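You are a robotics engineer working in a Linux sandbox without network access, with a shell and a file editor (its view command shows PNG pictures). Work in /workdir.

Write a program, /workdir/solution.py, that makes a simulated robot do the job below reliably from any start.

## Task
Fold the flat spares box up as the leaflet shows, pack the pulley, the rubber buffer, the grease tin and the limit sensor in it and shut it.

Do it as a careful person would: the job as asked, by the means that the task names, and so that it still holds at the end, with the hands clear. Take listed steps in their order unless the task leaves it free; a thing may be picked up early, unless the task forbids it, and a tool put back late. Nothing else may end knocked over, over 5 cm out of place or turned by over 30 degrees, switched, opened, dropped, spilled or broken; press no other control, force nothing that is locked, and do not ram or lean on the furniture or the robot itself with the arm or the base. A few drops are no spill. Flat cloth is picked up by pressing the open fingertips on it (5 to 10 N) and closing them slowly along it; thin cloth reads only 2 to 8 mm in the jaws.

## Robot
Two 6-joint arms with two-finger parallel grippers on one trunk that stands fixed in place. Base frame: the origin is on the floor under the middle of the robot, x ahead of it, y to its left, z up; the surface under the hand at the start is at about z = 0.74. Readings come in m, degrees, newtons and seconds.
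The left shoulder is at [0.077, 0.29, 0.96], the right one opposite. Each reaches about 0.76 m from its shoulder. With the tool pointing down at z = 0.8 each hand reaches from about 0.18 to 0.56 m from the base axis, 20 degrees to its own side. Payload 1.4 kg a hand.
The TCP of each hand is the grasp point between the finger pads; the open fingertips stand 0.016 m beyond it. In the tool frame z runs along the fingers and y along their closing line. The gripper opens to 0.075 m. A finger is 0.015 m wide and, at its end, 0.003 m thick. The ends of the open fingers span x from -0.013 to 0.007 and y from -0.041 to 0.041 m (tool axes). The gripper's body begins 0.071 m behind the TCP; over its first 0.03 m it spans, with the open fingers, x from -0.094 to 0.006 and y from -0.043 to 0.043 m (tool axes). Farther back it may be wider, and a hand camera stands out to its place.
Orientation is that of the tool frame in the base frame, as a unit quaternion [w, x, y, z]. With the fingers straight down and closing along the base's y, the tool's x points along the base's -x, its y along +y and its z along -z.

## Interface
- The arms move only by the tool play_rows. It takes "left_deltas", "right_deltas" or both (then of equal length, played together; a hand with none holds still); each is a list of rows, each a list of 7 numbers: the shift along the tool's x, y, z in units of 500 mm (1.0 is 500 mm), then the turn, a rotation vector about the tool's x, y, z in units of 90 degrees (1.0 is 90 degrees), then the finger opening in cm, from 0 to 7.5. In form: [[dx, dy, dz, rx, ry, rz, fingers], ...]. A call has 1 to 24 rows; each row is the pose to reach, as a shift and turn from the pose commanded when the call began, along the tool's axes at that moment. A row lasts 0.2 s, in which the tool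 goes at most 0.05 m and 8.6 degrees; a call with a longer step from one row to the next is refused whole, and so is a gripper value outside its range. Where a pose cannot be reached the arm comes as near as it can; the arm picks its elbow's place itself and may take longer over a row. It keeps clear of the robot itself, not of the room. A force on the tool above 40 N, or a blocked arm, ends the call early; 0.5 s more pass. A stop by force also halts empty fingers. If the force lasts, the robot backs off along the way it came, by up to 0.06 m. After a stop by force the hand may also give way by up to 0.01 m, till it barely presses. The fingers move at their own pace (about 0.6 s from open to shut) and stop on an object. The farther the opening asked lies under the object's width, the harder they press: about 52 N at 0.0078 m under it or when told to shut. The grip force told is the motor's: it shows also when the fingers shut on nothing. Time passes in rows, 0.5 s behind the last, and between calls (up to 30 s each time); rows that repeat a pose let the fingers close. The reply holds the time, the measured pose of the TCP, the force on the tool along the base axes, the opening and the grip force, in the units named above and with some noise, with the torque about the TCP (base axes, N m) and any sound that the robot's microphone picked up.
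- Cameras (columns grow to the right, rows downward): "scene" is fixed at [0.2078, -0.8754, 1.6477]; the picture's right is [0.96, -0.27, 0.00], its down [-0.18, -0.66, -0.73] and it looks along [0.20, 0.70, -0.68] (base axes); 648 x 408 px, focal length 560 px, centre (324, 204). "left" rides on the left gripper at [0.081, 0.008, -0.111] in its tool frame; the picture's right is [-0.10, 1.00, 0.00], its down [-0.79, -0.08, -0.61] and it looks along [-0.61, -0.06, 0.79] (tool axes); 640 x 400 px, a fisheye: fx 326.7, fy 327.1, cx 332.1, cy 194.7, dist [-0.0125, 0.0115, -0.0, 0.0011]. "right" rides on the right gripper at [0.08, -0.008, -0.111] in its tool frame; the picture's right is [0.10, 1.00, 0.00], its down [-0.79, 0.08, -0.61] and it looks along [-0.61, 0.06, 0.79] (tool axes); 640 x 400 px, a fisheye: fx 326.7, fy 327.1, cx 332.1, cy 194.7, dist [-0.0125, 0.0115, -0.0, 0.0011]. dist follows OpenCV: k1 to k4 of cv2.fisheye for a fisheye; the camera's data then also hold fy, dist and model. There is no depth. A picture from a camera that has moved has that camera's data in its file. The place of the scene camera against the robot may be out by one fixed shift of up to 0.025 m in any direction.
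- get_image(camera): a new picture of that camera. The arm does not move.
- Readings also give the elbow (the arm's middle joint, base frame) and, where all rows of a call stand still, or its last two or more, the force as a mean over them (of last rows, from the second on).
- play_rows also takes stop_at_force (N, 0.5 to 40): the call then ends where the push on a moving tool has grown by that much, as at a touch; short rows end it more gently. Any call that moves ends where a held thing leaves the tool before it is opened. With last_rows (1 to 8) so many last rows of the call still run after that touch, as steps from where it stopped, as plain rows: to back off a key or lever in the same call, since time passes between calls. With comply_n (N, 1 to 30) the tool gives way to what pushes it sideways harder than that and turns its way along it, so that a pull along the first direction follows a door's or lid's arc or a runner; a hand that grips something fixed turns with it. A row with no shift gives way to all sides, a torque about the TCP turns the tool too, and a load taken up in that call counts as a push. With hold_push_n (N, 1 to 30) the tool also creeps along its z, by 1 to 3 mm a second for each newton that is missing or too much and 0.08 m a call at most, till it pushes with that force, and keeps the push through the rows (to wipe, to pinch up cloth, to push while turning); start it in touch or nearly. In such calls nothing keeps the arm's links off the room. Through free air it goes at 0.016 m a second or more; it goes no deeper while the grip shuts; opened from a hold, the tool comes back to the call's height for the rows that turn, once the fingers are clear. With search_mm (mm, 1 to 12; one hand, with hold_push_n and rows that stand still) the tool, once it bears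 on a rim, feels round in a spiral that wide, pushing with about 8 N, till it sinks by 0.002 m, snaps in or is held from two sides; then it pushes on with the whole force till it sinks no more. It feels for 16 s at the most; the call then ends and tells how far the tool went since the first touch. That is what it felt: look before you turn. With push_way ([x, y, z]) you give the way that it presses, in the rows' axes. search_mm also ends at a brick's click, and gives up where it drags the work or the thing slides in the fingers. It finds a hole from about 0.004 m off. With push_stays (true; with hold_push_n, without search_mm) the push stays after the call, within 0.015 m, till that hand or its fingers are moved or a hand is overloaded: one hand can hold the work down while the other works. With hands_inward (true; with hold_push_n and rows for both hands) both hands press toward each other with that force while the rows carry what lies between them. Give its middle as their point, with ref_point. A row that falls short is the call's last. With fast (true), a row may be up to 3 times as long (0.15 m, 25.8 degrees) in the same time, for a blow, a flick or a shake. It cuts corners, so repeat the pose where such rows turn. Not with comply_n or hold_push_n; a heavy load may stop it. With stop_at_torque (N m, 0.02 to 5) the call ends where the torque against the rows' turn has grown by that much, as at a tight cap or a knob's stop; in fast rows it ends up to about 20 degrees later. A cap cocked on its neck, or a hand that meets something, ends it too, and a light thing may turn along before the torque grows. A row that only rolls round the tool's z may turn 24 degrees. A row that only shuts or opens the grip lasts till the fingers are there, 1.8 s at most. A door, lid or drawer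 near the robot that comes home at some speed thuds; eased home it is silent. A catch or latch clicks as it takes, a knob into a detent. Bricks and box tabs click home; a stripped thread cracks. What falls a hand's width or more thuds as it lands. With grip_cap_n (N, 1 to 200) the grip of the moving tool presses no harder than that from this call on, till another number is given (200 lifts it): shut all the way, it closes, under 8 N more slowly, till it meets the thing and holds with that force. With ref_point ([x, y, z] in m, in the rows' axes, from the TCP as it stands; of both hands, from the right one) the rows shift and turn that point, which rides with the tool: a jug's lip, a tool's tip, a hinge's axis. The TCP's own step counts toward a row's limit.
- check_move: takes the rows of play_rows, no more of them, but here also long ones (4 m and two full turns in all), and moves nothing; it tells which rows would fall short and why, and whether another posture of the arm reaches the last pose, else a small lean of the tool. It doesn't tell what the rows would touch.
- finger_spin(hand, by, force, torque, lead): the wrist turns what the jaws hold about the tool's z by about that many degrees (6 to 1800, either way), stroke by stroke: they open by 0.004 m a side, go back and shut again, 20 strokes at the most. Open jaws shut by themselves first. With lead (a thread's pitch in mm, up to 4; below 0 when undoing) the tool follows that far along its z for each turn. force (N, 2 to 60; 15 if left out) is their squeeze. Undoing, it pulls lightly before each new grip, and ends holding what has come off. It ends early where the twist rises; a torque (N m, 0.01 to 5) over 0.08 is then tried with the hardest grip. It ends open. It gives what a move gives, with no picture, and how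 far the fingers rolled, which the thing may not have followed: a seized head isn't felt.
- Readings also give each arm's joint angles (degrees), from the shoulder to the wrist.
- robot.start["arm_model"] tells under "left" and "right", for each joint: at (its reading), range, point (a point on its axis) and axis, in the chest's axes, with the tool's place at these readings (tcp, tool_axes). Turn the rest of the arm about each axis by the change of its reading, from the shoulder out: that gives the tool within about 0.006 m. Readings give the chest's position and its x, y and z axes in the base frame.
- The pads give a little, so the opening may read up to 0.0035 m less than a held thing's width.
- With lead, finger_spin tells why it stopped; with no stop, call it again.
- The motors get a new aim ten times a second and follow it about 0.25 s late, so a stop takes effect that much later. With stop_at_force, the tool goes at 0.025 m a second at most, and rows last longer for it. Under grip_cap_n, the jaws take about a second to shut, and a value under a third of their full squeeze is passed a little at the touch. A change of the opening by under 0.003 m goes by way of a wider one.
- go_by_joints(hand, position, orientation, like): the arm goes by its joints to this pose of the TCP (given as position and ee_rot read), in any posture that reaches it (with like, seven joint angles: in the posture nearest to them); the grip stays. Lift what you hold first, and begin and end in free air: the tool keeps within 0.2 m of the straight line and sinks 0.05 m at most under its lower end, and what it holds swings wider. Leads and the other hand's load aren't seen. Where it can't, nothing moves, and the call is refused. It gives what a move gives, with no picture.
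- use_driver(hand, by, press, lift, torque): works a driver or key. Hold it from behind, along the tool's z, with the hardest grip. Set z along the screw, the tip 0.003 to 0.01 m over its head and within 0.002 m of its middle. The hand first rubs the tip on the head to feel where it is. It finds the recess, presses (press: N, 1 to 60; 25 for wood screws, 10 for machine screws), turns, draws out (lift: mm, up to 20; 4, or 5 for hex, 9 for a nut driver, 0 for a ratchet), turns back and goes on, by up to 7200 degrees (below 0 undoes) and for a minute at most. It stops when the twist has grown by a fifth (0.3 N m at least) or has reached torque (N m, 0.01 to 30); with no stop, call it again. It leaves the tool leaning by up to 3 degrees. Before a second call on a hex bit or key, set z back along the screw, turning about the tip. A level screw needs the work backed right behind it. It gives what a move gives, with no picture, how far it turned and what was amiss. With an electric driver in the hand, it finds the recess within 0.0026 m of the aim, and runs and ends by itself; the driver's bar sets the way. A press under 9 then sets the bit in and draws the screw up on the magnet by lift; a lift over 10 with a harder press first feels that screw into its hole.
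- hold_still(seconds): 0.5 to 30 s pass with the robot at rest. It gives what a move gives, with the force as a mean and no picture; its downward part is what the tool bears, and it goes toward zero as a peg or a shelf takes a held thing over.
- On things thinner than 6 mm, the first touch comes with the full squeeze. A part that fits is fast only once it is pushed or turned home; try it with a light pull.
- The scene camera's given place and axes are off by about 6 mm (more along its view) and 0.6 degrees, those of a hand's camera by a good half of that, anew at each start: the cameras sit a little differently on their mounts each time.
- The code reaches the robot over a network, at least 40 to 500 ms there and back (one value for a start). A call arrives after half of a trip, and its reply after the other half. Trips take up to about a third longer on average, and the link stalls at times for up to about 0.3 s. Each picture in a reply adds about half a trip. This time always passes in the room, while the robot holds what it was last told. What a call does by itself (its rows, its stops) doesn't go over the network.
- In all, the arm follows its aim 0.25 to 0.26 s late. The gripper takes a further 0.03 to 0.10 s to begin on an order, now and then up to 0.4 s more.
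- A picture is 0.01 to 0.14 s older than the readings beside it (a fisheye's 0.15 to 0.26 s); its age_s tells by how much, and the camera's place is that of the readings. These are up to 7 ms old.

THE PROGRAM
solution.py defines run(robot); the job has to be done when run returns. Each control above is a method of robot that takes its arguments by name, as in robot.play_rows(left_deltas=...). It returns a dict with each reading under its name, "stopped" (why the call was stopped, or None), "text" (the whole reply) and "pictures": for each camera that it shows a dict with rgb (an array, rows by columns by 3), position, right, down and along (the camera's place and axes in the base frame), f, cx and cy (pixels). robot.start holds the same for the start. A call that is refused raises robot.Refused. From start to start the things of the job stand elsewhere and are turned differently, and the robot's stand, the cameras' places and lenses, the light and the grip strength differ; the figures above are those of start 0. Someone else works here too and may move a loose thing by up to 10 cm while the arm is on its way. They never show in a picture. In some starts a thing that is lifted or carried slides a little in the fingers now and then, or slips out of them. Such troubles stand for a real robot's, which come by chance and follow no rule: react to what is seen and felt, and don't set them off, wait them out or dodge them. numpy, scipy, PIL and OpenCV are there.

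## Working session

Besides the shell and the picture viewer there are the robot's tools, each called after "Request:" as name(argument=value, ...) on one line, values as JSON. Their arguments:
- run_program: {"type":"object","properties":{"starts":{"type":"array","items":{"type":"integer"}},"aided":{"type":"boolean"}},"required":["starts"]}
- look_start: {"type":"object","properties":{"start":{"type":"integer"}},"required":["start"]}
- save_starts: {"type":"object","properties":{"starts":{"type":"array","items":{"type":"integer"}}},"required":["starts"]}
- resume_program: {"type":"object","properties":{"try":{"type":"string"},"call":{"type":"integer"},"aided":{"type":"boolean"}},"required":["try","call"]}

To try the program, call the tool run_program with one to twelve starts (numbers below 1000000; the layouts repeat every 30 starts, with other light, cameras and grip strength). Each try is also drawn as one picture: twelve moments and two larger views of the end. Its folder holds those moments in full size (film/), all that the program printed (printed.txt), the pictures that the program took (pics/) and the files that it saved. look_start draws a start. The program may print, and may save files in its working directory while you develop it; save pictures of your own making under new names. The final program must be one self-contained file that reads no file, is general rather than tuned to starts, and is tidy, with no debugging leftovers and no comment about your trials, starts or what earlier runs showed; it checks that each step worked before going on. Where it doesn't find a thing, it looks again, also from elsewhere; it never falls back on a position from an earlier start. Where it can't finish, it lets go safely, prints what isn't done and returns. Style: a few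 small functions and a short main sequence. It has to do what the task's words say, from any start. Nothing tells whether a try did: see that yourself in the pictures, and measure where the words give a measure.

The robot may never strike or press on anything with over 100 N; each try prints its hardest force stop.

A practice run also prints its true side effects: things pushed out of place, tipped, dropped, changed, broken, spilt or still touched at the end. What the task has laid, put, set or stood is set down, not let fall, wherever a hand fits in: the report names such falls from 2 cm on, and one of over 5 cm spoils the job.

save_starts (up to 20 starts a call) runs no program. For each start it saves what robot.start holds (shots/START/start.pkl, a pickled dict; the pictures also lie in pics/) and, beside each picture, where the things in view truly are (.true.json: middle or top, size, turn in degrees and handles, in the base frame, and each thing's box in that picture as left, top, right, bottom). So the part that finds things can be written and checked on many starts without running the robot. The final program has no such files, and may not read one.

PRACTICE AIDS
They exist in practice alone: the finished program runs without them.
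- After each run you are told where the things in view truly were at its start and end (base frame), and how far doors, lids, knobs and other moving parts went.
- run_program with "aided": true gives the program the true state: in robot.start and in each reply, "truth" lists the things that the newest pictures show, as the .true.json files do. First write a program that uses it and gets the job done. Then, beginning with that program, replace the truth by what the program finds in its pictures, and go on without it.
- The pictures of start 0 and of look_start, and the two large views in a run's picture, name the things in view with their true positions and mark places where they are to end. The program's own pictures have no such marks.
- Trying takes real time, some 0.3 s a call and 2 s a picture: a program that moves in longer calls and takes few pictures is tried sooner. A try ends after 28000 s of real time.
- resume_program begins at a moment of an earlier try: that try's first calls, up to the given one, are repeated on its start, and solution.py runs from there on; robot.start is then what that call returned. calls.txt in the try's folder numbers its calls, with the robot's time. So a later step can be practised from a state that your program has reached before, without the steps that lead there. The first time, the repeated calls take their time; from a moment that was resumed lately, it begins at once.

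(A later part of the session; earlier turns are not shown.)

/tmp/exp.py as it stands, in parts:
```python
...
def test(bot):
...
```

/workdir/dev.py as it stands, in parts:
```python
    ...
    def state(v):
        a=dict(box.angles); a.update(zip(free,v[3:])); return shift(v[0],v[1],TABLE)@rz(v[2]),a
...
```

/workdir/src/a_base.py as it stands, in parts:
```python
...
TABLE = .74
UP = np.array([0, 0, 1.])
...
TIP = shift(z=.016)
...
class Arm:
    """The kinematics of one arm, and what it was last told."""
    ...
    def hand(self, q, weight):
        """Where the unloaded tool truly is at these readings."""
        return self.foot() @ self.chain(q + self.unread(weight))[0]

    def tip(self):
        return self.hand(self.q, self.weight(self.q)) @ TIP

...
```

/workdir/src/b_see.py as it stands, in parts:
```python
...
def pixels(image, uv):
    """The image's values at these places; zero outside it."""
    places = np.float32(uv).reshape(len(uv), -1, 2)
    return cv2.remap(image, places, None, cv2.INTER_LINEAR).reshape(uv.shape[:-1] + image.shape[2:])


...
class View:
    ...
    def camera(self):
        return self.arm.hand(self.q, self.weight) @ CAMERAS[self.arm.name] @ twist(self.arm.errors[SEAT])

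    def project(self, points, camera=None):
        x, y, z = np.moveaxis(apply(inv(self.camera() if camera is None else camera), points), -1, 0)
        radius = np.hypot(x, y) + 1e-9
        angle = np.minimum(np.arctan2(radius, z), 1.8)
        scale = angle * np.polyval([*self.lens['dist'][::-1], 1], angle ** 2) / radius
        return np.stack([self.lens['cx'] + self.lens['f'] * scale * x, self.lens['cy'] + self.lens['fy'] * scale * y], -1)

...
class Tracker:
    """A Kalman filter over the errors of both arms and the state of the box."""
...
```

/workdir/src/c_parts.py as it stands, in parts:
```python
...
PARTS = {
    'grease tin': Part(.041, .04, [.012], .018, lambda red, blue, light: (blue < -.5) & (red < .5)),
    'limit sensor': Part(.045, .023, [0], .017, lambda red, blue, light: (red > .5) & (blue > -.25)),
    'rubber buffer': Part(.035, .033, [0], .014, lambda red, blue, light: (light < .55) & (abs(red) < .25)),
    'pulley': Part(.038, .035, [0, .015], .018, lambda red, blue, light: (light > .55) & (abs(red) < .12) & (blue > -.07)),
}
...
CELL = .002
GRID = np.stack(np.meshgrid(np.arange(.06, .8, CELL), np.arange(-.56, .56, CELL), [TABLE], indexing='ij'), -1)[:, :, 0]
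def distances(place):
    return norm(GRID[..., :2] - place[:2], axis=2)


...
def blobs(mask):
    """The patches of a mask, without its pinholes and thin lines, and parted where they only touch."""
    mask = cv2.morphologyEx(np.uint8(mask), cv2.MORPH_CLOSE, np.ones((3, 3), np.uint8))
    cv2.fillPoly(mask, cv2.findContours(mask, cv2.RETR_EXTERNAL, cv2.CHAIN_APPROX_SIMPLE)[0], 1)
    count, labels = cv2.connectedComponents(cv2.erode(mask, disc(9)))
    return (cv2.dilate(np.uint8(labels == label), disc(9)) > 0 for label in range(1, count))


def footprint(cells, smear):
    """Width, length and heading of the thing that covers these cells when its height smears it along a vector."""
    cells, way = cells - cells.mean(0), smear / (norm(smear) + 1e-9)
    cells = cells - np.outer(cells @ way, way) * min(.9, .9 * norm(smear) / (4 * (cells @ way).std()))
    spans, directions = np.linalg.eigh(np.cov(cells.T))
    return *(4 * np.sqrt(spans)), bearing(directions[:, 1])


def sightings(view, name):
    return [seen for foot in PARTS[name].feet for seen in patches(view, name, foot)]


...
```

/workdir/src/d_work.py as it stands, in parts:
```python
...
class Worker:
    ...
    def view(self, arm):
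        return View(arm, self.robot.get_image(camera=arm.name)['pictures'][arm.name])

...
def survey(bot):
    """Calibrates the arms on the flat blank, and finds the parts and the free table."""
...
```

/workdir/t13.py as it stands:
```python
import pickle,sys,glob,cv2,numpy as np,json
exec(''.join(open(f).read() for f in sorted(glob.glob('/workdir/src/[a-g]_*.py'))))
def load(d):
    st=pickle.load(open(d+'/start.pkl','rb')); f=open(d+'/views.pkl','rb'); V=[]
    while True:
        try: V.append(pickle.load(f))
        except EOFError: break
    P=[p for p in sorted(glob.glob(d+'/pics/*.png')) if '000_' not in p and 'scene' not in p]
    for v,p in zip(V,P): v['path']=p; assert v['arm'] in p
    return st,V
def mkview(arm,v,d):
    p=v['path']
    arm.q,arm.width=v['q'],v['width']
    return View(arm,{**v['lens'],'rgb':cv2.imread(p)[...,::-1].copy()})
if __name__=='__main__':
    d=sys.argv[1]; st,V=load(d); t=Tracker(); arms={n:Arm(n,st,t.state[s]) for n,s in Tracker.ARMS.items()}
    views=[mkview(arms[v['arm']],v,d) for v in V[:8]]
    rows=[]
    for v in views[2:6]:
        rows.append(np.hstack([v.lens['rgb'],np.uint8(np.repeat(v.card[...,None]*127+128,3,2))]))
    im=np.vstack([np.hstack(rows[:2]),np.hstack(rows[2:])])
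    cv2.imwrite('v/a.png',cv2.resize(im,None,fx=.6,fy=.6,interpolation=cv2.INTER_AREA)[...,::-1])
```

```bash
cd /workdir; awk 'length>125{print FILENAME":"FNR": "length": "$0}' src/[a-g]_*.py; tail -c 200 src/e_carry.py | cat -A | tail -5; grep -n -B3 "holding and sliding the box" src/*.py | cat -A | cut -c1-100; sed -n 245,262p runs/100_start37/out.txt | cut -c1-200; sed -n 25,40p runs/100_start44/out.txt | cut -c1-200
```

```text
src/a_base.py:246: 129:             panels[name.replace('far', 'near')] = Panel(panel.parent.replace('far', 'near'), (-panel.crease[0], panel.crease[1]),
src/d_work.py:127: 126:                         Way(leaning((x, arm.side * y, TABLE + height), arm.side * heading, lean), .075)] for arm in bot.arms})
src/d_work.py:145: 134:     for viewpoint in VIEWPOINTS[1:3] + [(.42, .13, .15, 0, 6), (.44, .3, .15, 0, 10), (.53, .14, .15, 0, 28), (.54, .28, .15, 0, 30)]:
src/e_carry.py:22: 127:             tips = [grasp_tip(place, heading, lean - 5)] + [grasp_tip(other, arm.bearing(other), lean - 5) for other in onward]
src/f_fold.py:7: 126:     spots, start = {bot.left: (0, .11 if bot.box['front wall'] < 10 else .01, CARD), bot.right: (0, -.15, CARD)}, bot.box.pose
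src/f_fold.py:122: 134:         bot.braced(arm, [way(.009, height + .003), way(.008, height), way(-.001, height, rows=2), way(0, height, 3, 0, 2)], speed=.06)
src/f_fold.py:224: 130:         tip = pose(apply(ear, (far * .002, .036, -.0063 - back)) + up * UP, box.pose[:3, :3]) @ rx(-10 * front) @ rz(turn * front)
src/f_fold.py:273: 135:         force = onward * np.interp(roll - start[1], [0, 25], [0, 2.4]) - rx(slope)[:3, 1] * np.interp(slope, [40, 100, 130], [4, 2, 0])
src/f_fold.py:294: 135:         return Way(bot.box.pose @ shift(far * (.0715 + out), -.05, height) @ ry(-2 * far) @ rx(22) @ rz(90) @ DOWN, opening, rows=rows)
src/f_fold.py:325: 127:     bot.move({arm: [way(90, roll, 1, 6, rows=2) for roll in (100, 120, 135, 150, 165)] + [on_double_wall(box, .021, .011, 6)]},
src/g_shut.py:89: 126:     bot.move({left: [finger(.075, .056, rows=3), finger(.125, .085)], right: [corner(7, 1, 5), corner(3, 1.5, 6)]}, speed=.08)
src/g_shut.py:145: 130:     """Each step goes by the state that it finds, so after a mishap it is begun anew. Gives the last mishap, if all tries fail."""
oom, bot.parts[name].place, .008, .03, .02, .02))$
$
    for name in loose_parts(bot):$
        insist(f'the {name} could not be moved out of the way', lambda: aside(name), lambda: move_aside(name), 5)$
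$
src/f_fold.py-1-$
src/f_fold.py-2-$
src/f_fold.py:3:# ---------------------------------------------------------------- holding and slidi
110 lift_edge l 0.97 d[-1 -3 1] NS=1(0) e[4 -1 0] 
119 pry l 0.96 d[-0 -1 -0] NS=11(10)  
127 sweep l 0.94 d[-1 -1 -0] NS=80(80) NFE=0(-7) NBE=-0(-7) e[4 -0 1] 
128 == SAVE fold_sides [351 30 -5] cpu 18
131 hold_down l 0.99 d[-1 -1 0] NFE=0(-7) e[5 -0 1] 
134 push_ear r 0.99 d[2 -2 -0] NFE=0(-7)  
137 push_ear r 0.96 d[-2 2 1] FS=74(75) FBE=75(74) NFE=0(-7) NBE=-0(-7) e[5 0 1] 
139 push_ear r 0.94 d[2 -0 1] NFE=0(-7) NBE=-1(-7)  
142 push_ear r 0.97 d[-3 0 -0] NS=71(72) NFE=0(-7) NBE=71(71) e[7 0 0] 
146 hold_down r 0.93 d[4 -2 -0]   
149 push_ear l 0.96 d[-3 2 -0] NFE=-0(-7) e[4 0 1] 
152 push_ear l 0.97 d[-1 0 -1] FS=78(77) FFE=74(75) NFE=-0(-7) e[4 1 1] 
154 push_ear l 0.90 d[3 2 -0] NS=67(72)  
157 push_ear l 0.98 d[-2 -1 -0] NS=72(71) NFE=74(71)  
157 == SAVE fold_ears [351 31 -5] cpu 20
159 raise_front_wall l 0.98 d[2 -0 1] inner=9(-0+12)  
```

```bash
cd /workdir; grep -n -B12 -A14 "MISHAP" runs/100_start37/out.txt | cut -c1-220; grep -n -B6 -A8 "MISHAP" runs/100_start44/out.txt | cut -c1-220; ls runs/100_start37
```

```text
51-220 pry r 0.99 d[0 -0 -0] flap=10(12)  
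52-226 sweep r 0.98 d[-1 -1 -0] flap=53(54)  
53-228 == SAVE fold_lid_flaps [352 107 2] cpu 19
54-231 slide_box l 0.99 d[-1 1 -0]   
55-236 crease_back_ear r 0.98 d[1 -0 -2]   
56-239 crease_back_ear r 0.97 d[-7 -2 -1] FBE=79(90)  
57-241 crease_back_ear r 0.98 d[-0 -1 1]   
58-244 crease_back_ear r 0.97 d[4 -2 -1] FBE=79(90) NBE=90(91)  
59-247 release_wall l 0.97 d[1 -0 -0] FBE=84(90)  
60-247 == SAVE square_back_ears [335 3 0] cpu 21
61-253 pick pulley None err [4 -3]
62-256 pick pulley None err [156 48]
63:256 MISHAP the pulley is out of reach
64-269 recover True [0.97, 0.98, 0.91, 0.96, 0.94, 0.89]  [2 -1 0]
65-275 pick pulley None err [3 -2]
66-280 pick pulley left lean30 w33.0 err [7 -4]
67-282 carry l 0.95 d[1 1 -1]   
68-289 pick grease tin right lean25 w39.8 err [6 3]
69-291 carry r 0.99 d[-3 -3 -2]   
70-298 pick limit sensor right lean15 w21.3 err [7 2]
71-300 carry r 0.97 d[-1 0 0]  e[4 1 -0] 
72-307 pick rubber buffer left lean10 w33.0 err [3 -2]
73-309 carry l 0.98 d[0 2 -0]  e[4 -1 0] 
74-311 == SAVE pack [336 2 0] cpu 30
75-314 hold_down l 0.97 d[-1 2 2]   
76-317 lift_lid r 0.93 d[0 -1 1] flap=50(54)  
77-322 lift_lid r 0.99 d[0 2 -0] back=13  
1-12 gauge [-1 1 -0] {'tin': (array([-0, -0]), 0.66), 'sensor': (array([0, 2]), 0.49), 'buffer': (array([1, 1]), 0.69), 'pulley': (array([6, 1]), 0.5)} edge 0.132
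2-12 == SAVE survey [323 13 -38] cpu 6
3-17 pick rubber buffer right lean5 w32.9 err [3 -0]
4-25 pick pulley right lean15 w32.5 err [6 3]
5-34   ! resync left
6-35 drag_blank l 0.98 d[-17 -3 -1]   
7:35 MISHAP the box is not where it should be
8-48 recover True [0.99, 0.99, 0.99, 0.93, 0.97, 0.96]  [-0 -1 0]
9-54   ! resync left
10-55 drag_blank l 0.98 d[-6 2 -1]   
11-57   ! resync right
12-58 drag_blank r 0.99 d[-1 -2 -2]   
13-64   ! resync left
14-65 drag_blank l 0.98 d[-4 1 0]   
15-67   ! resync right
calls.txt
det.txt
film
film.png
fold_ears.pkl
fold_front.pkl
fold_lid_flaps.pkl
fold_sides.pkl
free.png
looks.pkl
out.txt
pack.pkl
pics
printed.txt
shut.pkl
solution.py
square_back_ears.pkl
start.pkl
survey.pkl
views.pkl
```

```bash
cd /workdir; sed -n 248,282p runs/100_start37/calls.txt | cut -c1-140; ls runs/100_start37/pics | tr '\n' ' '; cat runs/100_start37/det.txt | tail -30 | cut -c1-200; cat t17.py
```

```text
248 431.7 s play_rows
249 434.4 s play_rows
250 434.6 s get_image
251 437.4 s play_rows
252 437.6 s get_image
253 437.9 s get_image
254 439.6 s play_rows
255 442.2 s play_rows
256 442.4 s get_image
257 444.1 s play_rows
258 446.1 s play_rows
259 448.6 s play_rows
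260 449.9 s play_rows
261 451.6 s play_rows
262 451.8 s get_image
263 452.1 s get_image
264 454.1 s play_rows
265 454.2 s get_image
266 454.5 s get_image
267 456.4 s play_rows
268 456.6 s get_image
269 456.8 s get_image
270 464.8 s play_rows
271 466.9 s play_rows
272 467.1 s get_image
273 470.2 s play_rows
274 470.4 s get_image
275 470.6 s get_image
276 472.4 s play_rows
277 475.1 s play_rows
278 475.3 s get_image
279 477.1 s play_rows
280 479.8 s play_rows
281 482.6 s play_rows
282 482.8 s get_image
000_left.json 000_left.png 000_right.json 000_right.png 000_scene.json 000_scene.png 002_left.json 002_left.png 003_right.json 003_right.png 005_left.json 005_left.png 006_right.json 006_right.png 009_left.json 009_left.png 010_right.json 010_right.png 012_left.json 012_left.png 013_right.json 013_right.png 022_left.json 022_left.png 025_right.json 025_right.png 028_right.json 028_right.png 031_left.json 031_left.png 042_left.json 042_left.png 045_right.json 045_right.png 049_left.json 049_left.png 061_left.json 061_left.png 072_left.json 072_left.png 076_right.json 076_right.png 080_left.json 080_left.png 091_left.json 091_left.png 102_left.json 102_left.png 107_left.json 107_left.png 111_right.json 111_right.png 114_right.json 114_right.png 117_right.json 117_right.png 120_right.json 120_right.png 125_right.json 125_right.png 129_left.json 129_left.png 132_left.json 132_left.png 134_left.json 134_left.png 138_left.json 138_left.png 140_left.json 140_left.png 145_left.json 145_left.png 165_right.json 165_right.png 183_left.json 183_left.png 190_left.json 190_left.png 195_left.json 195_left.png 197_left.json 197_left.png 201_right.json 201_right.png 213_right.json 213_right.png 221_right.json 221_right.png 223_right.json 223_right.png 236_right.json 236_right.png 243_right.json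 243_right.png 246_right.json 246_right.png 257_right.json 257_right.png 264_right.json 264_right.png 269_left.json 269_left.png 275_right.json 275_right.png 278_right.json 278_right.png 280_right.json 280_right.png 283_right.json 283_right.png 286_left.json 286_left.png 290_left.json 290_left.png 292_left.json 292_left.png 293_right.json 293_right.png 296_left.json 296_left.png 302_left.json 302_left.png 303_right.json 303_right.png 306_left.json 306_left.png 307_right.json 307_right.png 309_left.json 309_left.png 310_right.json 310_right.png 313_left.json 313_left.png 315_left.json 315_left.png 316_right.json 316_right.png 319_left.json 319_left.png 324_left.json 324_left.png 329_right.json 329_right.png 333_right.json 333_right.png 339_right.json 339_right.png 343_right.json 343_right.png 348_left.json 348_left.png 353_left.json 353_left.png 358_left.json 358_left.png 361_right.json 361_right.png 366_right.json 366_right.png 373_left.json 373_left.png 379_left.json 379_left.png 384_left.json 384_left.png 316 lift_lid | l [-3 74 49] lag[3 0 -2] w0.0 F[-4 1 10] want[0 0 9] | R [-1 -315 66] lag[1 -2 1] w50.1 F[-4 2 2] want[0 0 0]
317 lift_lid r 0.93 d[0 -1 1] flap=50(54)  
318 lift_lid | l [-2 72 49] lag[3 0 -2] w0.0 F[-3 0 9] want[0 0 9] | R [-1 -278 17] lag[1 -1 0] w24.4 F[0 0 3] want[0 0 0]
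319 lift_lid | l [-1 72 49] lag[3 0 -2] w0.0 F[-3 1 10] want[0 0 9] | R [-0 -278 16] lag[0 -1 1] w2.5 F[-2 0 2] want[0 0 0]
320 lift_lid | l [-1 73 49] lag[2 0 -2] w0.0 F[-2 0 10] want[0 0 9] | R [-1 -258 93] lag[1 1 1] w2.5 F[-1 -0 2] want[0 0 0]
321 lift_lid | l [-1 74 48] lag[2 -1 -1] w0.0 F[-2 0 11] want[0 0 9] | R [-1 -284 126] lag[1 2 1] w50.4 F[1 1 -4] want[0 0 0]
322 lift_lid r 0.99 d[0 2 -0] back=13  
323 swing_lid | l [-0 76 48] lag[2 -1 -1] w0.0 F[-2 1 10] want[0 0 9] | R [-3 -230 46] lag[3 1 -2] w75.0 F[0 -0 3] want[0 0 0]
324 swing_lid | l [-0 76 48] lag[2 -1 -1] w0.0 F[-1 0 9] want[0 0 9] | R [-3 32 147] lag[3 2 1] w75.0 F[-2 -4 3] want[0 -1 1]
325 swing_lid | l [-0 76 48] lag[2 -1 -1] w0.0 F[-2 1 11] want[0 0 9] | R [-3 -57 55] lag[3 4 3] w60.2 F[-1 -1 4] want[0 0 1]
326 tuck_flap | L [1 125 85] lag[-1 0 -0] w0.0 F[0 1 -4] want[0 0 0] | r [-1 -55 56] lag[1 1 1] w60.2 F[-1 -1 3] want[0 0 1]
327 tuck_flap | l [0 125 85] lag[-0 0 -0] w0.0 F[1 0 -4] want[0 0 0] | R [1 -50 54] lag[-1 -2 -0] w60.2 F[-5 -3 4] want[0 -0 2]
328 tuck_flap l 0.98 d[-4 -3 -0] lid=67(67) e[3 -4 -0] 
329 tuck_flap | L [-1 86 94] lag[1 1 -0] w0.0 F[-1 0 3] want[0 0 0] | r [-3 -52 54] lag[-1 -2 -0] w60.2 F[-4 -1 4] want[-0 -0 2]
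330 tuck_flap | L [-2 58 92] lag[2 2 -1] w0.0 F[-3 4 3] want[0 4 0] | R [-4 -52 57] lag[4 0 0] w60.2 F[-2 -3 4] want[-0 -4 2]
331 tuck_flap | L [-4 62 50] lag[4 -1 1] w0.0 F[1 3 2] want[0 4 0] | R [-3 -46 49] lag[4 -3 -1] w59.1 F[-4 -6 6] want[-0 -4 6]
332 tuck_flap | L [-0 125 84] lag[0 -0 1] w0.0 F[0 -1 -4] want[0 0 0] | R [-2 -50 43] lag[3 0 2] w58.0 F[-5 -5 4] want[0 -2 6]
333 tuck_flap | l [-0 126 84] lag[0 -1 1] w0.0 F[1 -0 -2] want[0 0 0] | R [-1 -49 116] lag[1 -1 -0] w67.5 F[-0 0 -4] want[0 0 0]
334 tuck_flap l 0.98 d[0 -0 0] back=87(88) lid=91(92) flap=87(87) e[4 -2 -0] 
335 press_lid | l [-0 125 85] lag[0 -1 0] w0.0 F[1 -1 -3] want[0 0 0] | R [-26 -242 199] lag[2 1 1] w67.5 F[-0 0 -3] want[0 0 0]
336 press_lid | L [0 49 91] lag[-0 1 -1] w0.0 F[-6 3 0] want[0 0 0] | r [-26 -244 200] lag[2 2 0] w67.5 F[1 0 -2] want[0 0 0]
337 press_lid | L [-2 53 47] lag[3 -3 2] w0.0 F[-1 -0 5] want[0 0 3] | r [-26 -243 200] lag[2 2 -0] w67.5 F[2 -0 -3] want[0 0 0]
338 press_lid | L [-0 125 84] lag[0 -0 1] w0.0 F[-0 0 3] want[0 0 0] | r [-26 -243 200] lag[2 2 -0] w67.5 F[2 1 -2] want[0 0 0]
339 press_lid l 0.95 d[1 1 0] lid=91(94)  
339 == SAVE shut [339 1 1] cpu 32
339 DONE
340 let_go | L [1 126 84] lag[0 -0 1] w0.0 F[-1 -0 3] want[0 0 0] | R [-25 -243 200] lag[2 2 -0] w67.5 F[2 1 -2] want[0 0 0]
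341 let_go | L [1 126 149] lag[-0 -0 -0] w39.8 F[-0 -0 -3] want[0 0 0] | R [-19 -241 261] lag[-4 1 3] w74.5 F[-5 -1 -4] want[0 0 0]
342 let_go | L [-16 241 201] lag[1 -2 -1] w39.8 F[0 1 -2] want[0 0 0] | r [-20 -241 262] lag[-3 1 2] w74.5 F[-5 -0 -3] want[0 0 0]
343 let_go | l [-16 242 201] lag[1 -3 -1] w39.8 F[1 -0 -2] want[0 0 0] | R [-25 -242 200] lag[2 1 -0] w74.5 F[-0 -1 2] want[0 0 0]
from t13 import *
from multiprocessing import Pool
np.set_printoptions(precision=3,suppress=True,linewidth=200)
def one(d):
    st,V=load(d); t=Tracker(); arms={n:Arm(n,st,t.state[s]) for n,s in Tracker.ARMS.items()}
    views=[mkview(arms[v['arm']],v,d) for v in V[:8]]
    for v in views[2:6]: t.seat_camera(v)
    ok=t.calibrate(views); T={k:x for v in V[:8] for k,x in v['truth'].items()}
    g=t.box.state[:2]-T['flat spares box']['centre'][:2]; parts={}
    out=[]
    for n in PARTS:
        s=[x for v in views for x in sightings(v,n)]
        if s: parts[n]=max(s,key=lambda s:s.score)
        out.append((len(s),s and int(1000*norm(parts[n].place[:2]-T[n]['centre'][:2]-g)),sum(norm(x.place[:2]-T[n]['centre'][:2]-g)>.025 for x in s)))
    free=free_table(views,t.box,parts)
    goal=nearest_room(free & (GRID[..., 0] > .18), np.array([.352, .03]), .14, .12, .3, .195)
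    print(d[5:],ok,np.median([t.agreement(v) for v in views]).round(2),[tuple(int(x or 0) for x in o) for o in out],goal[:2],'old',pickle.load(open(d+'/fold_sides.pkl','rb'))['station'][:2,3] if glob.glob(d+'/fold_sides.pkl') else '')
    return free[::-1,::-1]*255
if __name__=='__main__':
    cv2.setNumThreads(1)
    D=[d for r in sys.argv[1:] for d in sorted(glob.glob(f'runs/{r}_*'))]
    ims=[one(d) for d in D]
    while len(ims)%4: ims.append(ims[0]*0)
    im=np.vstack([np.hstack(ims[i:i+4]) for i in range(0,len(ims),4)])
    cv2.imwrite('v/a.png',cv2.resize(im,None,fx=.55,fy=.55,interpolation=cv2.INTER_AREA))
```

```bash
cd /workdir; cat src/zdev.py; cat ed.py
```

```text
# ======== development
import pickle,sys,time,traceback,os
np.set_printoptions(formatter={'float':lambda v:f'{v:.0f}'},linewidth=250)
TN={k:'flat spares box '+k.replace('far','left').replace('near','right').replace('wing','lid wing').replace('flap','lid flap') for k in PANELS if k!='base'}
SH={k:''.join(w[0] for w in k.split()).upper() if ' ' in k else k for k in PANELS}
SH.update({'front wall':'front','far wing':'Fwing','near wing':'Nwing','back wall':'back','inner wall':'inner','wall top':'top'})
class D: tries=2; calls=0; out=None; truth={}; fresh={}; gauge=np.zeros(3); mingap=(1,''); looks=[]; fix=False; bot=None; verbose=0
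def P(*a): print(D.calls,*a,file=D.out,flush=True); print(D.calls,*a,file=D.det,flush=True)
def caller(depth=2):
    f=sys._getframe(depth)
    while f.f_code.co_name in ('move','hover','go','braced','park','dmove','dlook','look','<lambda>','act','call','note'): f=f.f_back
    return f.f_code.co_name
class Proxy:
    def __init__(s,r): s.r=r; s.start=r.start; s.Refused=r.Refused
    def __getattr__(s,n):
        def call(**kw):
            D.calls+=1
            try: rep=getattr(s.r,n)(**kw)
            except s.r.Refused as e: P('  ! refused',n,str(e)[:150]); raise
            if n=='go_by_joints': P('  ! resync',kw['hand'])
            if n=='get_image':
                D.fresh={t['name']:t for t in rep.get('truth',[])}; D.truth.update(D.fresh)
            D.reply=rep
            if n=='get_image' and 'heard' in rep['text']: P('  ! picture',[l for l in rep['text'].split('\n') if 'heard' in l])
            for l in rep['text'].split('\n'):
                if l.strip() and n!='get_image' and 'joints allow' not in l and not l.startswith(('t:','left_','right_','chest','stops so')): P('  !',caller(),l[:170])
            b=D.bot
            if n=='play_rows': D.last=(caller(),rep)
            if b and n!='get_image':
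                g=gap(*[spheres(a,a.q+a.unread(a.weight(a.q)),a.width) for a in b.arms])
                if g[0]<.006: P(f'  ~ gap {g[0]*1000:.0f} {g[1]}')
            return rep
        return call
def true_angles():
    a={k:D.fresh[n]['now'] for k,n in TN.items() if n in D.fresh}
    if 'inner wall' in a and 'wall top' in a: D.split=f"{a['wall top']:.0f}+{a['inner wall']:.0f}"; a['inner wall']+=a['wall top']
    else: a.pop('inner wall',None); D.split=''
    a.pop('wall top',None); return a
def true_pose():
    t=D.fresh.get('flat spares box')
    return None if t is None else np.array([*t['centre'][:2],(t['yaw']+360)%360-180])
_track=Tracker.track
def dtrack(s,view,moved):
    tip=lambda: (inv(s.box.pose)@view.arm.hand(view.q,view.weight)@TIP)[:3,3]
    rec=dict(call=D.calls,tag=caller(),state=s.state.copy(),spread=s.spread.copy(),postures=dict(s.postures),arm=view.arm.name,q=view.q,width=view.width,moved=dict(moved),true=true_angles(),pose=true_pose(),lens={k:v for k,v in view.lens.items() if k!='rgb'})
    before=tip(); t=time.process_time(); ok=_track(s,view,moved); t=time.process_time()-t; rec['after']=s.state.copy()
    with open('looks.pkl','ab') as f: pickle.dump(rec,f)
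    tr=rec['true']; b=s.box
    ang=' '.join(f"{SH[k]}={b[k]:.0f}"+((f"({D.split})" if k=='inner wall' else f"({tr[k]:.0f})") if k in tr else '') for k in STATE[3:] if k in moved or k in tr and abs(tr[k]-b[k])>5)
    tp=rec['pose']; e='' if tp is None else (b.state[:3]-tp-D.gauge)*[1000,1000,1]
    P(rec['tag'],view.arm.name[0],('' if ok else 'LOST ')+f'{s.agreement(view):.2f}',f'd{(tip()-before)*1000}',ang,f'e{e}' if tp is not None and (abs(e).max()>3.5 or D.verbose) else '',f'slow{t:.1f}' if t>1.2 else '')
    if D.fix:
        for k in tr:
            if abs(tr[k]-b[k])>12: b[k]=tr[k]; P('  FIX',k)
    return ok
Tracker.track=dtrack
_recover=Tracker.recover
def drecover(s,views):
    before=s.state.copy(); spread=s.spread.copy(); ok=_recover(s,views); D.fresh=D.truth; tr=true_angles(); b=s.box; tp=true_pose()
    P('recover',ok,[round(float(s.agreement(v)),2) for v in views],' '.join(f"{SH[k]}={b[k]:.0f}({tr[k]:.0f})" for k in tr if abs(tr[k]-b[k])>4),tp is not None and (b.state[:3]-tp-D.gauge)*[1000,1000,1])
    if D.fix:
        for k in tr:
            if abs(tr[k]-b[k])>9: b[k]=tr[k]
    return ok
Tracker.recover=drecover

_move=Worker.move
def dmove(s,plans,*a,**kw):
    r=_move(s,plans,*a,**kw); c=caller(); Bi=inv(s.box.pose)
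    print(D.calls,c,*[f"| {arm.name[0].upper() if arm in plans else arm.name[0]} {(Bi@arm.tip())[:3,3]*1000} lag{Bi[:3,:3]@arm.lag()*1000} w{arm.width*1000:.1f} F{Bi[:3,:3]@np.array(D.reply.get(arm.name+'_mean force',D.reply[arm.name+'_force']))} want{-Bi[:3,:3]@arm.way.force}" for arm in s.arms],file=D.det,flush=True)
    return r
Worker.move=dmove
_pick=pick_up
def pick_up(bot,name,onward):
    r=_pick(bot,name,onward); t=D.truth.get(name)
    P('pick',name,r and f'{r[0].name} lean{r[1]} w{r[0].width*1000:.1f}','err',t and (bot.parts[name].place[:2]-t['centre'][:2]-D.gauge[:2])*1000); return r
def save(bot,tag):
    arms=[{k:v for k,v in a.__dict__.items() if k!='errors'} for a in bot.arms]
    for a in arms: a['way']=tuple(a['way'])
    pickle.dump(dict(state=bot.tracker.state,spread=bot.tracker.spread,postures=bot.tracker.postures,arms=arms,parts={k:tuple(v) for k,v in bot.parts.items()},free=bot.free,station=bot.station,packed=bot.packed,fast=bot.tracker.fast,calls=D.calls,gauge=D.gauge,truth=D.truth),open(tag+'.pkl','wb'))
    P('== SAVE',tag,bot.box.state[:3]*[1000,1000,1],f'cpu {time.process_time():.0f}')
def restore(robot,path):
    d=pickle.load(open(path,'rb')); bot=Worker.__new__(Worker); bot.robot=robot; t=bot.tracker=Tracker()
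    t.state[:]=d['state']; t.spread=d['spread']; t.postures=d['postures']; t.fast=d.get('fast',set(LOCKED) if t.box['inner wall']>170 else set()); t.box.update(LOCKED if t.fast else {}); bot.box=t.box; bot.arms=[]
    for a,sl in zip(d['arms'],Tracker.ARMS.values()):
        arm=Arm.__new__(Arm); arm.__dict__.update(a); arm.way=Way(*a['way']); arm.errors=t.state[sl]; bot.arms.append(arm)
    bot.left,bot.right=bot.arms; bot.parts={k:Sighting(*v) for k,v in d['parts'].items()}; bot.free=d['free']; bot.sounds=''; bot.station=d['station']; bot.packed=d['packed'] if isinstance(d['packed'],dict) else dict(zip(d['packed'],SLOTS))
    D.calls=d['calls']; D.gauge=d['gauge']; D.truth=d['truth']; return bot
def after_survey(bot):
    t=D.truth.get('flat spares box')
    if t: D.gauge=bot.box.state[:3]-[*t['centre'][:2],(t['yaw']+360)%360-180]
    P('gauge',D.gauge*[1000,1000,1],{k.split()[-1]:((v.place[:2]-D.truth[k]['centre'][:2]-D.gauge[:2])*1000,round(float(v.score),2)) for k,v in bot.parts.items() if k in D.truth},'edge',GRID[bot.free>0][:,0].min().round(3))
    cv2.imwrite('free.png',bot.free[::-1,::-1]*255)
def dev(robot,steps=None,resume=None):
    D.out=open('out.txt','w'); D.det=open('det.txt','w'); robot=Proxy(robot); D.truth={t['name']:t for t in robot.start.get('truth',[])}
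    if resume:
        import glob
        f=[f for f in glob.glob(f'/workdir/runs/{resume[0]:03d}_*/{resume[1]}.pkl') if f.split('/')[-2].split('_')[1]==os.getcwd().split('_')[-1]]
        bot=restore(robot,(f or glob.glob(f'/workdir/runs/{resume[0]:03d}_*/{resume[1]}.pkl'))[0])
        steps=steps or STEPS[[s.__name__ for s in STEPS].index(resume[1])+1:]
    else: bot=Worker(robot); pickle.dump({k:v for k,v in robot.start.items() if k!='pictures'},open('start.pkl','wb'))
    D.bot=bot
    try:
        for st in steps or STEPS:
            for attempt in range(D.tries):
                try:
                    if attempt: start_over(bot,0 if attempt%2 else .04)
                    st(bot); break
                except (Mishap,robot.Refused) as e:
                    P('MISHAP',e)
                    if attempt==D.tries-1: raise
            if st is survey: after_survey(bot)
            save(bot,st.__name__)
        P('DONE')
    except (Mishap,robot.Refused) as e: P('UNFINISHED',e)
    except Exception: P('CRASH',traceback.format_exc()[-500:]); return
    carry_out(bot,let_go)
_view=Worker.view
def dview(s,arm):
    v=_view(s,arm)
    with open('views.pkl','ab') as f: pickle.dump(dict(call=D.calls,tag=caller(),arm=arm.name,q=v.q,width=v.width,state=s.tracker.state.copy(),truth=D.fresh,lens={k:x for k,x in v.lens.items() if k!='rgb'}),f)
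    return v
Worker.view=dview
def tr(bot,tag,arm=None,keys=('front wall','wall top','inner wall','far side','near side','far front ear','near front ear')):
    arm=arm or bot.left; rep=D.reply; seen={}
    for cam in ('scene',arm.name):
        bot.robot.get_image(camera=cam); seen.update(D.fresh)
        if all(TN[k] in seen for k in keys): break
    Bi=inv(bot.box.pose); D.reply=rep; D.fresh=seen; tp=true_pose()
    P('TR',tag,(Bi@arm.tip())[:3,3]*1000,f'w{arm.width*1000:.1f} g{rep[arm.name+"_grip_force"]:.0f}','F',Bi[:3,:3]@np.array(rep.get(arm.name+'_mean force',rep[arm.name+'_force'])),' '.join(f"{SH[k]}={seen[TN[k]]['now']:.0f}" for k in keys if TN[k] in seen),'' if tp is None else (tp+D.gauge-bot.box.state[:3])*[1000,1000,1])
def here(): return int(os.getcwd().split('start')[-1].split('/')[0].split('_')[0])
def sub(p,*pairs):
    p='/workdir/src/'+p; s=open(p).read()
    for a,b in zip(pairs[::2],pairs[1::2]):
        assert s.count(a)==1,(p,a,s.count(a))
        s=s.replace(a,b)
    open(p,'w').write(s)
def fn(p,name,new):
    """replace a top-level function or a method (Class.name)"""
    import ast
    p='/workdir/src/'+p; s=open(p).read(); body=ast.parse(s).body
    for part in name.split('.'):
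        node=[n for n in body if getattr(n,'name',None)==part][0]; body=node.body
    L=s.split('\n'); a=min([node.lineno]+[d.lineno for d in node.decorator_list])-1; b=node.end_lineno
    if not new:
        while b<len(L) and not L[b].strip(): b+=1
    L[a:b]=new.strip('\n').split('\n') if new else []
    open(p,'w').write('\n'.join(L))
```

```bash
cd /workdir; cat t13.py; python3 - <<'E'
import cv2,numpy as np
ims=[cv2.imread(f'runs/100_start37/pics/{n}.png') for n in ('290_left','292_left','293_right','296_left','313_left','319_left')]
cv2.imwrite('v/a.png',np.vstack([np.hstack(ims[i:i+2]) for i in (0,2,4)]))
E
```

```text
import pickle,sys,glob,cv2,numpy as np,json
exec(''.join(open(f).read() for f in sorted(glob.glob('/workdir/src/[a-g]_*.py'))))
def load(d):
    st=pickle.load(open(d+'/start.pkl','rb')); f=open(d+'/views.pkl','rb'); V=[]
    while True:
        try: V.append(pickle.load(f))
        except EOFError: break
    P=[p for p in sorted(glob.glob(d+'/pics/*.png')) if '000_' not in p and 'scene' not in p]
    for v,p in zip(V,P): v['path']=p; assert v['arm'] in p
    return st,V
def mkview(arm,v,d):
    p=v['path']
    arm.q,arm.width=v['q'],v['width']
    return View(arm,{**v['lens'],'rgb':cv2.imread(p)[...,::-1].copy()})
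if __name__=='__main__':
    d=sys.argv[1]; st,V=load(d); t=Tracker(); arms={n:Arm(n,st,t.state[s]) for n,s in Tracker.ARMS.items()}
    views=[mkview(arms[v['arm']],v,d) for v in V[:8]]
    rows=[]
    for v in views[2:6]:
        rows.append(np.hstack([v.lens['rgb'],np.uint8(np.repeat(v.card[...,None]*127+128,3,2))]))
    im=np.vstack([np.hstack(rows[:2]),np.hstack(rows[2:])])
    cv2.imwrite('v/a.png',cv2.resize(im,None,fx=.6,fy=.6,interpolation=cv2.INTER_AREA)[...,::-1])
```

View /workdir/v/a.png

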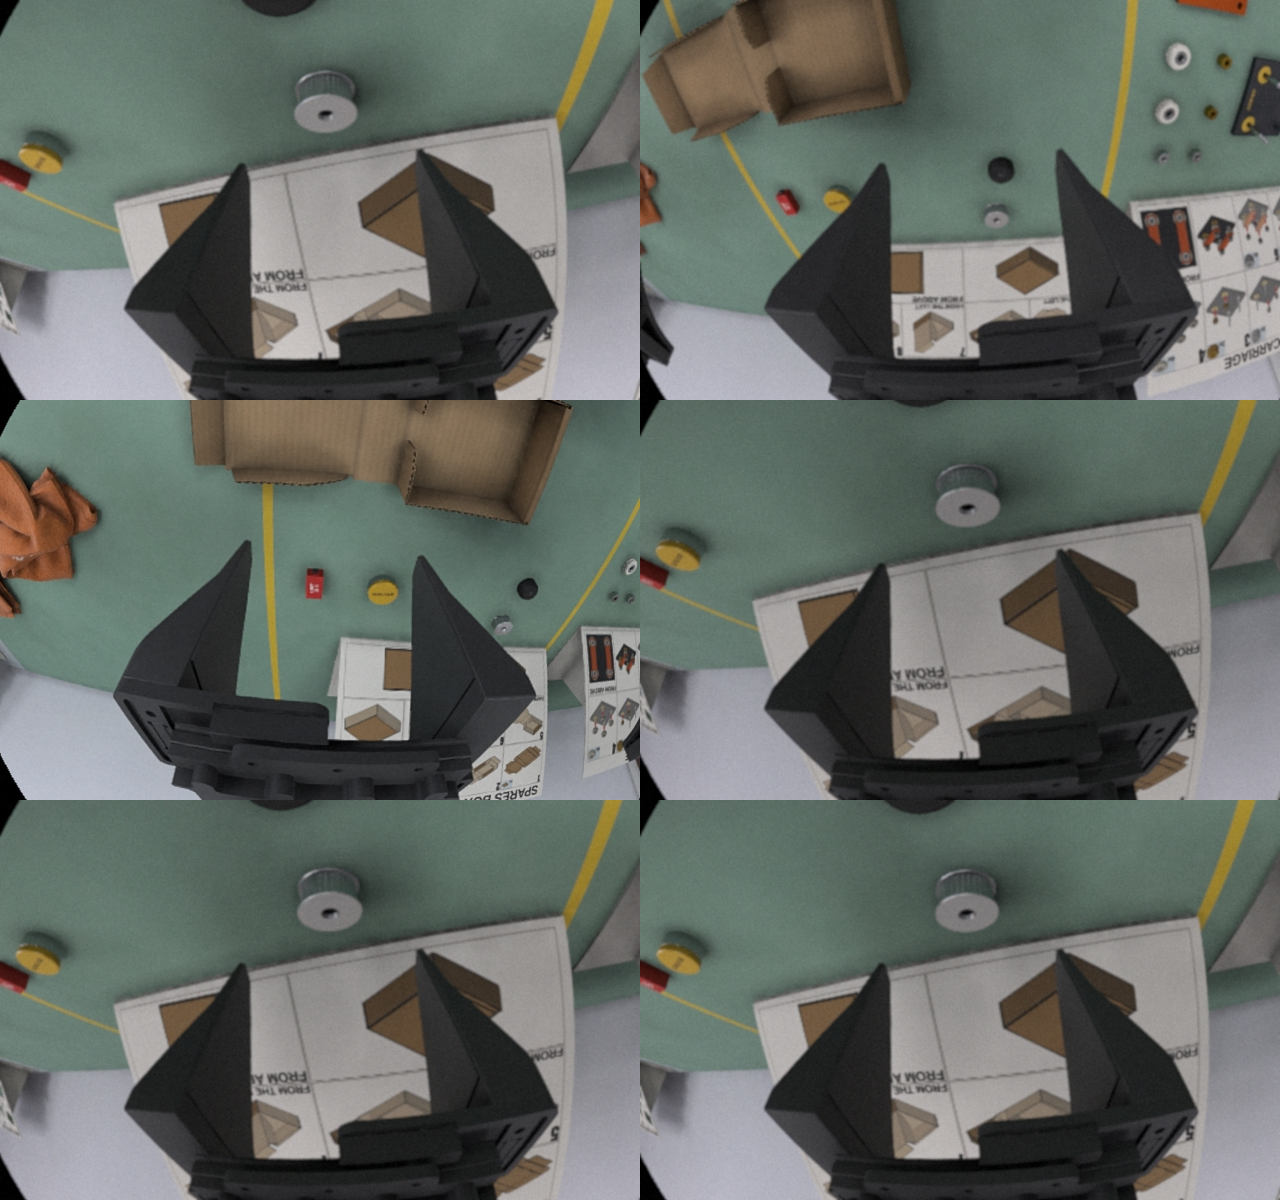

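```bash
cd /workdir; cat t16.py; cat > t21.py <<'E'
from t13 import *
np.set_printoptions(precision=3,suppress=True,linewidth=200)
def diag(view,name,true):
    out=[]
    for foot in PARTS[name].feet:
        part, found, eye = PARTS[name], [], view.camera()[:3, 3]
        uv = view.project(GRID + (foot + part.top) / 2 * UP)
        red, green, blue = cv2.split(pixels(view.rgb, uv) + 4)
        ground = np.float32(abs(pixels(view.card, uv)) > .5)
        light = green * cv2.blur(ground, (61, 61)) / (cv2.blur(green * ground, (61, 61)) + 1e-3)
        m=part.test(np.log(red / green), np.log(blue / green), light) & (green > 4.5)
        for blob in blobs(m):
            place = GRID[blob].mean(0)
            smear = (place - eye)[:2] / (eye[2] - TABLE) * (part.top - foot)
            width, length, heading = footprint(GRID[blob][:, :2], smear)
            misfit = max(abs(np.log([width / part.width, length / part.length])))
            if misfit>.25 and norm(place[:2]-true)>.02: continue
            around = ground[abs(distances(place) - (part.length + norm(smear)) / 2 - .0095) < .0035].mean()
            hub = cv2.blur(light, (5, 5))[distances(place[:2] + smear / 2) < .009].min()
            out.append(f'foot{foot} off{(place[:2]-true)*1000} w{width*1000:.1f} l{length*1000:.1f} mis{misfit:.2f} ar{around:.2f} hub{hub/np.percentile(light[blob], 75):.2f} d{norm(place-eye):.2f}')
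    return out
if __name__=='__main__':
    d=sys.argv[1]; st,V=load(d); t=Tracker(); arms={n:Arm(n,st,t.state[s]) for n,s in Tracker.ARMS.items()}
    for v in V:
        if v['tag']=='pick_up' and 'pulley' in v['truth'] and v['call'] in map(int,sys.argv[2:]):
            t.state[:]=v['state']; view=mkview(arms[v['arm']],v,d)
            print(v['call'],v['path']); print(*diag(view,'pulley',np.array(v['truth']['pulley']['centre'][:2])),sep='\n')
E
python3 t21.py runs/100_start37 250 256 272 278
```

```text
from t13 import *
np.set_printoptions(precision=3,suppress=True,linewidth=200)
for d in sys.argv[1:]:
    st,V=load(d); t=Tracker(); arms={n:Arm(n,st,t.state[s]) for n,s in Tracker.ARMS.items()}
    views=[mkview(arms[v['arm']],v,d) for v in V[:8]]
    for v in views[2:6]: t.seat_camera(v)
    ok=t.calibrate(views); T={k:x for v in V[:8] for k,x in v['truth'].items()}
    print(d,ok,np.array([t.agreement(v) for v in views]),t.box.state[:2]-T['flat spares box']['centre'][:2])
    for n in PARTS:
        s=[x for v in views for x in sightings(v,n)]
        print('  ',n,len(s),s and (max(s,key=lambda s:s.score).place[:2]-T[n]['centre'][:2]))
250 runs/100_start37/pics/290_left.png
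foot0 off[15.788 -7.269] w19.8 l38.2 mis0.57 ar0.95 hub0.78 d0.20
foot0.015 off[-0.717 -1.599] w34.9 l51.4 mis0.30 ar1.00 hub0.73 d0.18
256 runs/100_start37/pics/296_left.png
foot0 off[16.283 -5.255] w19.6 l37.8 mis0.58 ar0.96 hub0.75 d0.19
foot0 off[161.837  47.423] w33.0 l42.7 mis0.12 ar0.67 hub0.73 d0.31
foot0.015 off[ 0.246 -0.422] w34.3 l50.5 mis0.28 ar1.00 hub0.69 d0.18
272 runs/100_start37/pics/313_left.png
foot0 off[161.445  46.384] w33.9 l44.9 mis0.17 ar0.46 hub0.69 d0.31
foot0.015 off[ 3.622 -0.33 ] w34.9 l53.0 mis0.33 ar0.99 hub0.67 d0.18
278 runs/100_start37/pics/319_left.png
foot0 off[12.583 -4.796] w37.9 l39.8 mis0.08 ar1.00 hub0.67 d0.19
foot0.015 off[ 3.611 -1.747] w35.4 l52.9 mis0.33 ar0.99 hub0.71 d0.18
```

```bash
cd /workdir; nproc; ls -d runs/*/views.pkl | cut -d/ -f2 | cut -d_ -f1 | uniq -c | tail -20; cat > t22.py <<'E'
from t13 import *
import re,os
np.set_printoptions(precision=1,suppress=True,linewidth=200)
def collect():
    R=[]
    for d in sorted(glob.glob('runs/09[0-9]_*')+glob.glob('runs/1*_*')+glob.glob('runs/08[0-9]_*')):
        if not all(os.path.exists(d+f) for f in('/views.pkl','/start.pkl','/survey.pkl')): continue
        try: st,V=load(d)
        except Exception as e: print(d,'skip'); continue
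        sv=pickle.load(open(d+'/survey.pkl','rb'))
        for i,v in enumerate(V):
            if 'state' not in v or len(v['state'])!=len(Tracker().state): continue
            if v['tag']=='pick_up' or (v['tag'] in('look_around','<listcomp>')):
                if i<8: v['state']=sv['state']
                v['gauge']=sv['gauge']; v['st']=st; v['dir']=d; v['i']=i; R.append(v)
    return R
if __name__=='__main__':
    R=collect(); pickle.dump(R,open('partviews.pkl','wb')); print(len(R),sum(v['tag']=='pick_up' for v in R),{v['tag'] for v in R})
E
python3 t22.py
```

```text
2
      1 080
      1 081
      6 082
      2 083
      4 084
      4 085
      1 086
      1 087
      1 088
      6 089
      6 090
     12 091
      1 092
      1 093
      1 094
      1 095
      1 096
      1 097
     12 098
     12 100
1202 270 {'pick_up', 'look_around'}
```

```bash
cd /workdir; cat > t23.py <<'E'
from t13 import *
from multiprocessing import Pool
import t13
np.set_printoptions(precision=1,suppress=True,linewidth=200)
R=pickle.load(open('partviews.pkl','rb'))
def mk(v):
    t=Tracker(); arm=Arm(v['arm'],v['st'],t.state[Tracker.ARMS[v['arm']]]); t.state[:]=v['state']
    return mkview(arm,v,None),t
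def one(k):
    v=R[k]; view,t=mk(v); tip=(view.arm.hand(view.q,view.weight)@TIP)[:3,3]; out=[]
    for n in names:
        T=v['truth'].get(n); S=sightings(view,n)
        true=None if T is None else np.array(T['centre'][:2])+v['gauge'][:2]
        close=v['tag']=='pick_up' and true is not None and norm(true-tip[:2])<.045
        good=[s for s in S if true is not None and norm(s.place[:2]-true)<.025]; bad=[s for s in S if not any(s is g for g in good)]
        b=max(good,key=lambda s:s.score) if good else None
        out.append((k,n,close,None if b is None else (b.place[:2]-true)*1000,b and b.score,[(round(s.score,2),s.place[:2].round(3).tolist()) for s in bad],true is not None))
    return out
if __name__=='__main__':
    cv2.setNumThreads(1)
    names=[n for n in PARTS if sys.argv[2:]==[] or n.split()[-1] in sys.argv[2:]]
    K=[k for k,v in enumerate(R) if sys.argv[1]=='all' or v['tag']=='pick_up']
    with Pool(2) as p: res=sum(p.map(one,K,20),[])
    for n in names:
        C=[r for r in res if r[1]==n and r[2]]; E=np.array([r[3] for r in C if r[3] is not None])
        print(n,'close',len(C),'missed',[(r[0],R[r[0]]['dir'][5:]) for r in C if r[3] is None],'mean',E.mean(0),'sd',E.std(0),'max',abs(E).max(0))
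        F=[r for r in res if r[1]==n and not r[2] and r[6] and R[r[0]]['tag']!='pick_up']
        print('   far',len(F),'seen',sum(r[3] is not None for r in F))
        B=[(r[0],R[r[0]]['dir'][5:],r[5],r[4] and round(r[4],2)) for r in res if r[1]==n and r[5]]
        print('   false',len(B),*B[:25],sep='\n      ')
E
time python3 t23.py all
```

```text
grease tin close 74 missed [] mean [0.1 0.7] sd [4.9 5.4] max [15.1 16.1]
   far 929 seen 522
   false
      2
      (498, '090_start9', [(np.float64(0.7), [0.471, -0.018])], None)
      (1004, '098_start8', [(np.float64(0.75), [0.523, -0.092])], None)
limit sensor close 62 missed [(312, '089_start13'), (1120, '100_start42')] mean [2.2 0.2] sd [5.4 6.2] max [15.1 15. ]
   far 931 seen 428
   false
      0
rubber buffer close 61 missed [] mean [1. 1.] sd [3.9 6.2] max [12.8 19.5]
   far 932 seen 433
   false
      43
      (36, '082_start11', [(np.float64(0.21), [0.459, 0.034])], np.float64(0.43))
      (42, '082_start11', [(np.float64(0.15), [0.46, 0.034])], np.float64(0.44))
      (56, '082_start12', [(np.float64(0.19), [0.455, -0.064])], None)
      (60, '082_start12', [(np.float64(0.1), [0.326, 0.073])], None)
      (76, '082_start17', [(np.float64(0.21), [0.426, 0.029])], None)
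      (90, '082_start17', [(np.float64(0.18), [0.426, 0.028])], None)
      (122, '082_start26', [(np.float64(0.08), [0.313, 0.089])], None)
      (144, '082_start7', [(np.float64(0.3), [0.428, -0.033])], np.float64(0.43))
      (150, '082_start7', [(np.float64(0.43), [0.425, -0.06])], np.float64(0.49))
      (152, '082_start7', [(np.float64(-0.17), [0.423, -0.073])], np.float64(0.61))
      (212, '085_start10', [(np.float64(0.24), [0.433, -0.043])], np.float64(0.44))
      (214, '085_start10', [(np.float64(0.09), [0.428, -0.049])], np.float64(0.62))
      (222, '085_start10', [(np.float64(0.3), [0.406, -0.086])], None)
      (224, '085_start10', [(np.float64(-0.14), [0.4, -0.097])], None)
      (228, '085_start10', [(np.float64(0.16), [0.404, -0.084])], None)
      (230, '085_start10', [(np.float64(-0.18), [0.397, -0.098])], None)
      (254, '085_start11', [(np.float64(-0.03), [0.401, -0.091])], None)
      (272, '085_start12', [(np.float64(-0.21), [0.4, -0.097])], None)
      (276, '085_start12', [(np.float64(0.39), [0.404, -0.08])], None)
      (290, '085_start7', [(np.float64(0.26), [0.428, 0.044])], np.float64(0.48))
      (308, '089_start13', [(np.float64(0.31), [0.453, 0.033])], np.float64(0.31))
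      (310, '089_start13', [(np.float64(-0.07), [0.454, 0.024])], np.float64(0.38))
      (313, '089_start13', [(np.float64(0.12), [0.402, -0.074])], np.float64(0.27))
      (315, '089_start13', [(np.float64(-0.2), [0.405, -0.088])], np.float64(0.4))
      (358, '089_start28', [(np.float64(0.12), [0.429, 0.043])], None)
pulley close 65 missed [(1080, '100_start37'), (1083, '100_start37'), (1090, '100_start37')] mean [ 0.9 -0.2] sd [4.4 4.8] max [ 9.7 12.6]
   far 930 seen 393
   false
      5
      (89, '082_start17', [(np.float64(-0.02), [0.402, -0.014])], None)
      (957, '098_start41', [(np.float64(-0.31), [0.662, 0.326])], np.float64(0.06))
      (1058, '100_start32', [(np.float64(-0.21), [0.551, 0.287])], np.float64(0.51))
      (1072, '100_start37', [(np.float64(0.38), [0.447, 0.383])], None)
      (1083, '100_start37', [(np.float64(0.13), [0.769, 0.21])], None)
real	1m48.339s
user	2m44.560s
sys	0m20.695s
```

```bash
cd /workdir; cat > t24.py <<'E'
from t23 import *
def panel(k,name,foot):
    v=R[k]; view,t=mk(v); part=PARTS[name]
    uv = view.project(GRID + (foot + part.top) / 2 * UP)
    rgb=pixels(view.rgb, uv); red, green, blue = cv2.split(rgb + 4)
    ground = np.float32(abs(pixels(view.card, uv)) > .5)
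    light = green * cv2.blur(ground, (61, 61)) / (cv2.blur(green * ground, (61, 61)) + 1e-3)
    m=part.test(np.log(red / green), np.log(blue / green), light) & (green > 4.5)
    c=((np.array(v['truth'][name]['centre'][:2])+v['gauge'][:2]-GRID[0,0,:2])/CELL).astype(int)
    s=np.s_[c[0]-25:c[0]+25,c[1]-25:c[1]+25]
    ims=[np.uint8(np.clip(rgb[s]*1.3,0,255))[...,::-1],np.uint8(np.repeat(m[s][...,None]*255,3,2)),np.uint8(np.repeat(np.clip(light[s][...,None]*128,0,255),3,2))]
    return np.vstack([cv2.resize(i[::-1,::-1],None,fx=3,fy=3,interpolation=cv2.INTER_NEAREST) for i in ims])
if __name__=='__main__':
    name=[n for n in PARTS if sys.argv[1] in n][0]
    cv2.imwrite('v/a.png',np.hstack([panel(int(k),name,PARTS[name].feet[-1]) for k in sys.argv[2:]]))
E
python3 - <<'E'
from t23 import *
L=[]
for k,v in enumerate(R):
    if v['tag']=='pick_up' and 'pulley' in v['truth']:
        view,t=mk(v); tip=(view.arm.hand(view.q,view.weight)@TIP)[:3,3]
        if norm(np.array(v['truth']['pulley']['centre'][:2])-tip[:2])<.045: L.append(k)
print(L)
import t24
rows=[np.hstack([t24.panel(k,'pulley',.018) for k in L[i:i+9]]) for i in (len(L)-18,len(L)-9)]
cv2.imwrite('v/a.png',np.vstack(rows))
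cv2.imwrite('v/b.png',np.hstack([cv2.imread(R[k]['path']) for k in (312,1120)]))
E
```

```text
[219, 242, 266, 294, 318, 347, 367, 396, 410, 430, 432, 443, 449, 459, 489, 506, 524, 536, 554, 568, 578, 614, 625, 642, 660, 674, 686, 718, 728, 744, 763, 776, 789, 793, 802, 821, 840, 859, 878, 887, 914, 938, 950, 961, 993, 1015, 1025, 1029, 1042, 1054, 1058, 1067, 1071, 1080, 1083, 1090, 1093, 1111, 1125, 1136, 1149, 1158, 1174, 1185, 1201]
```

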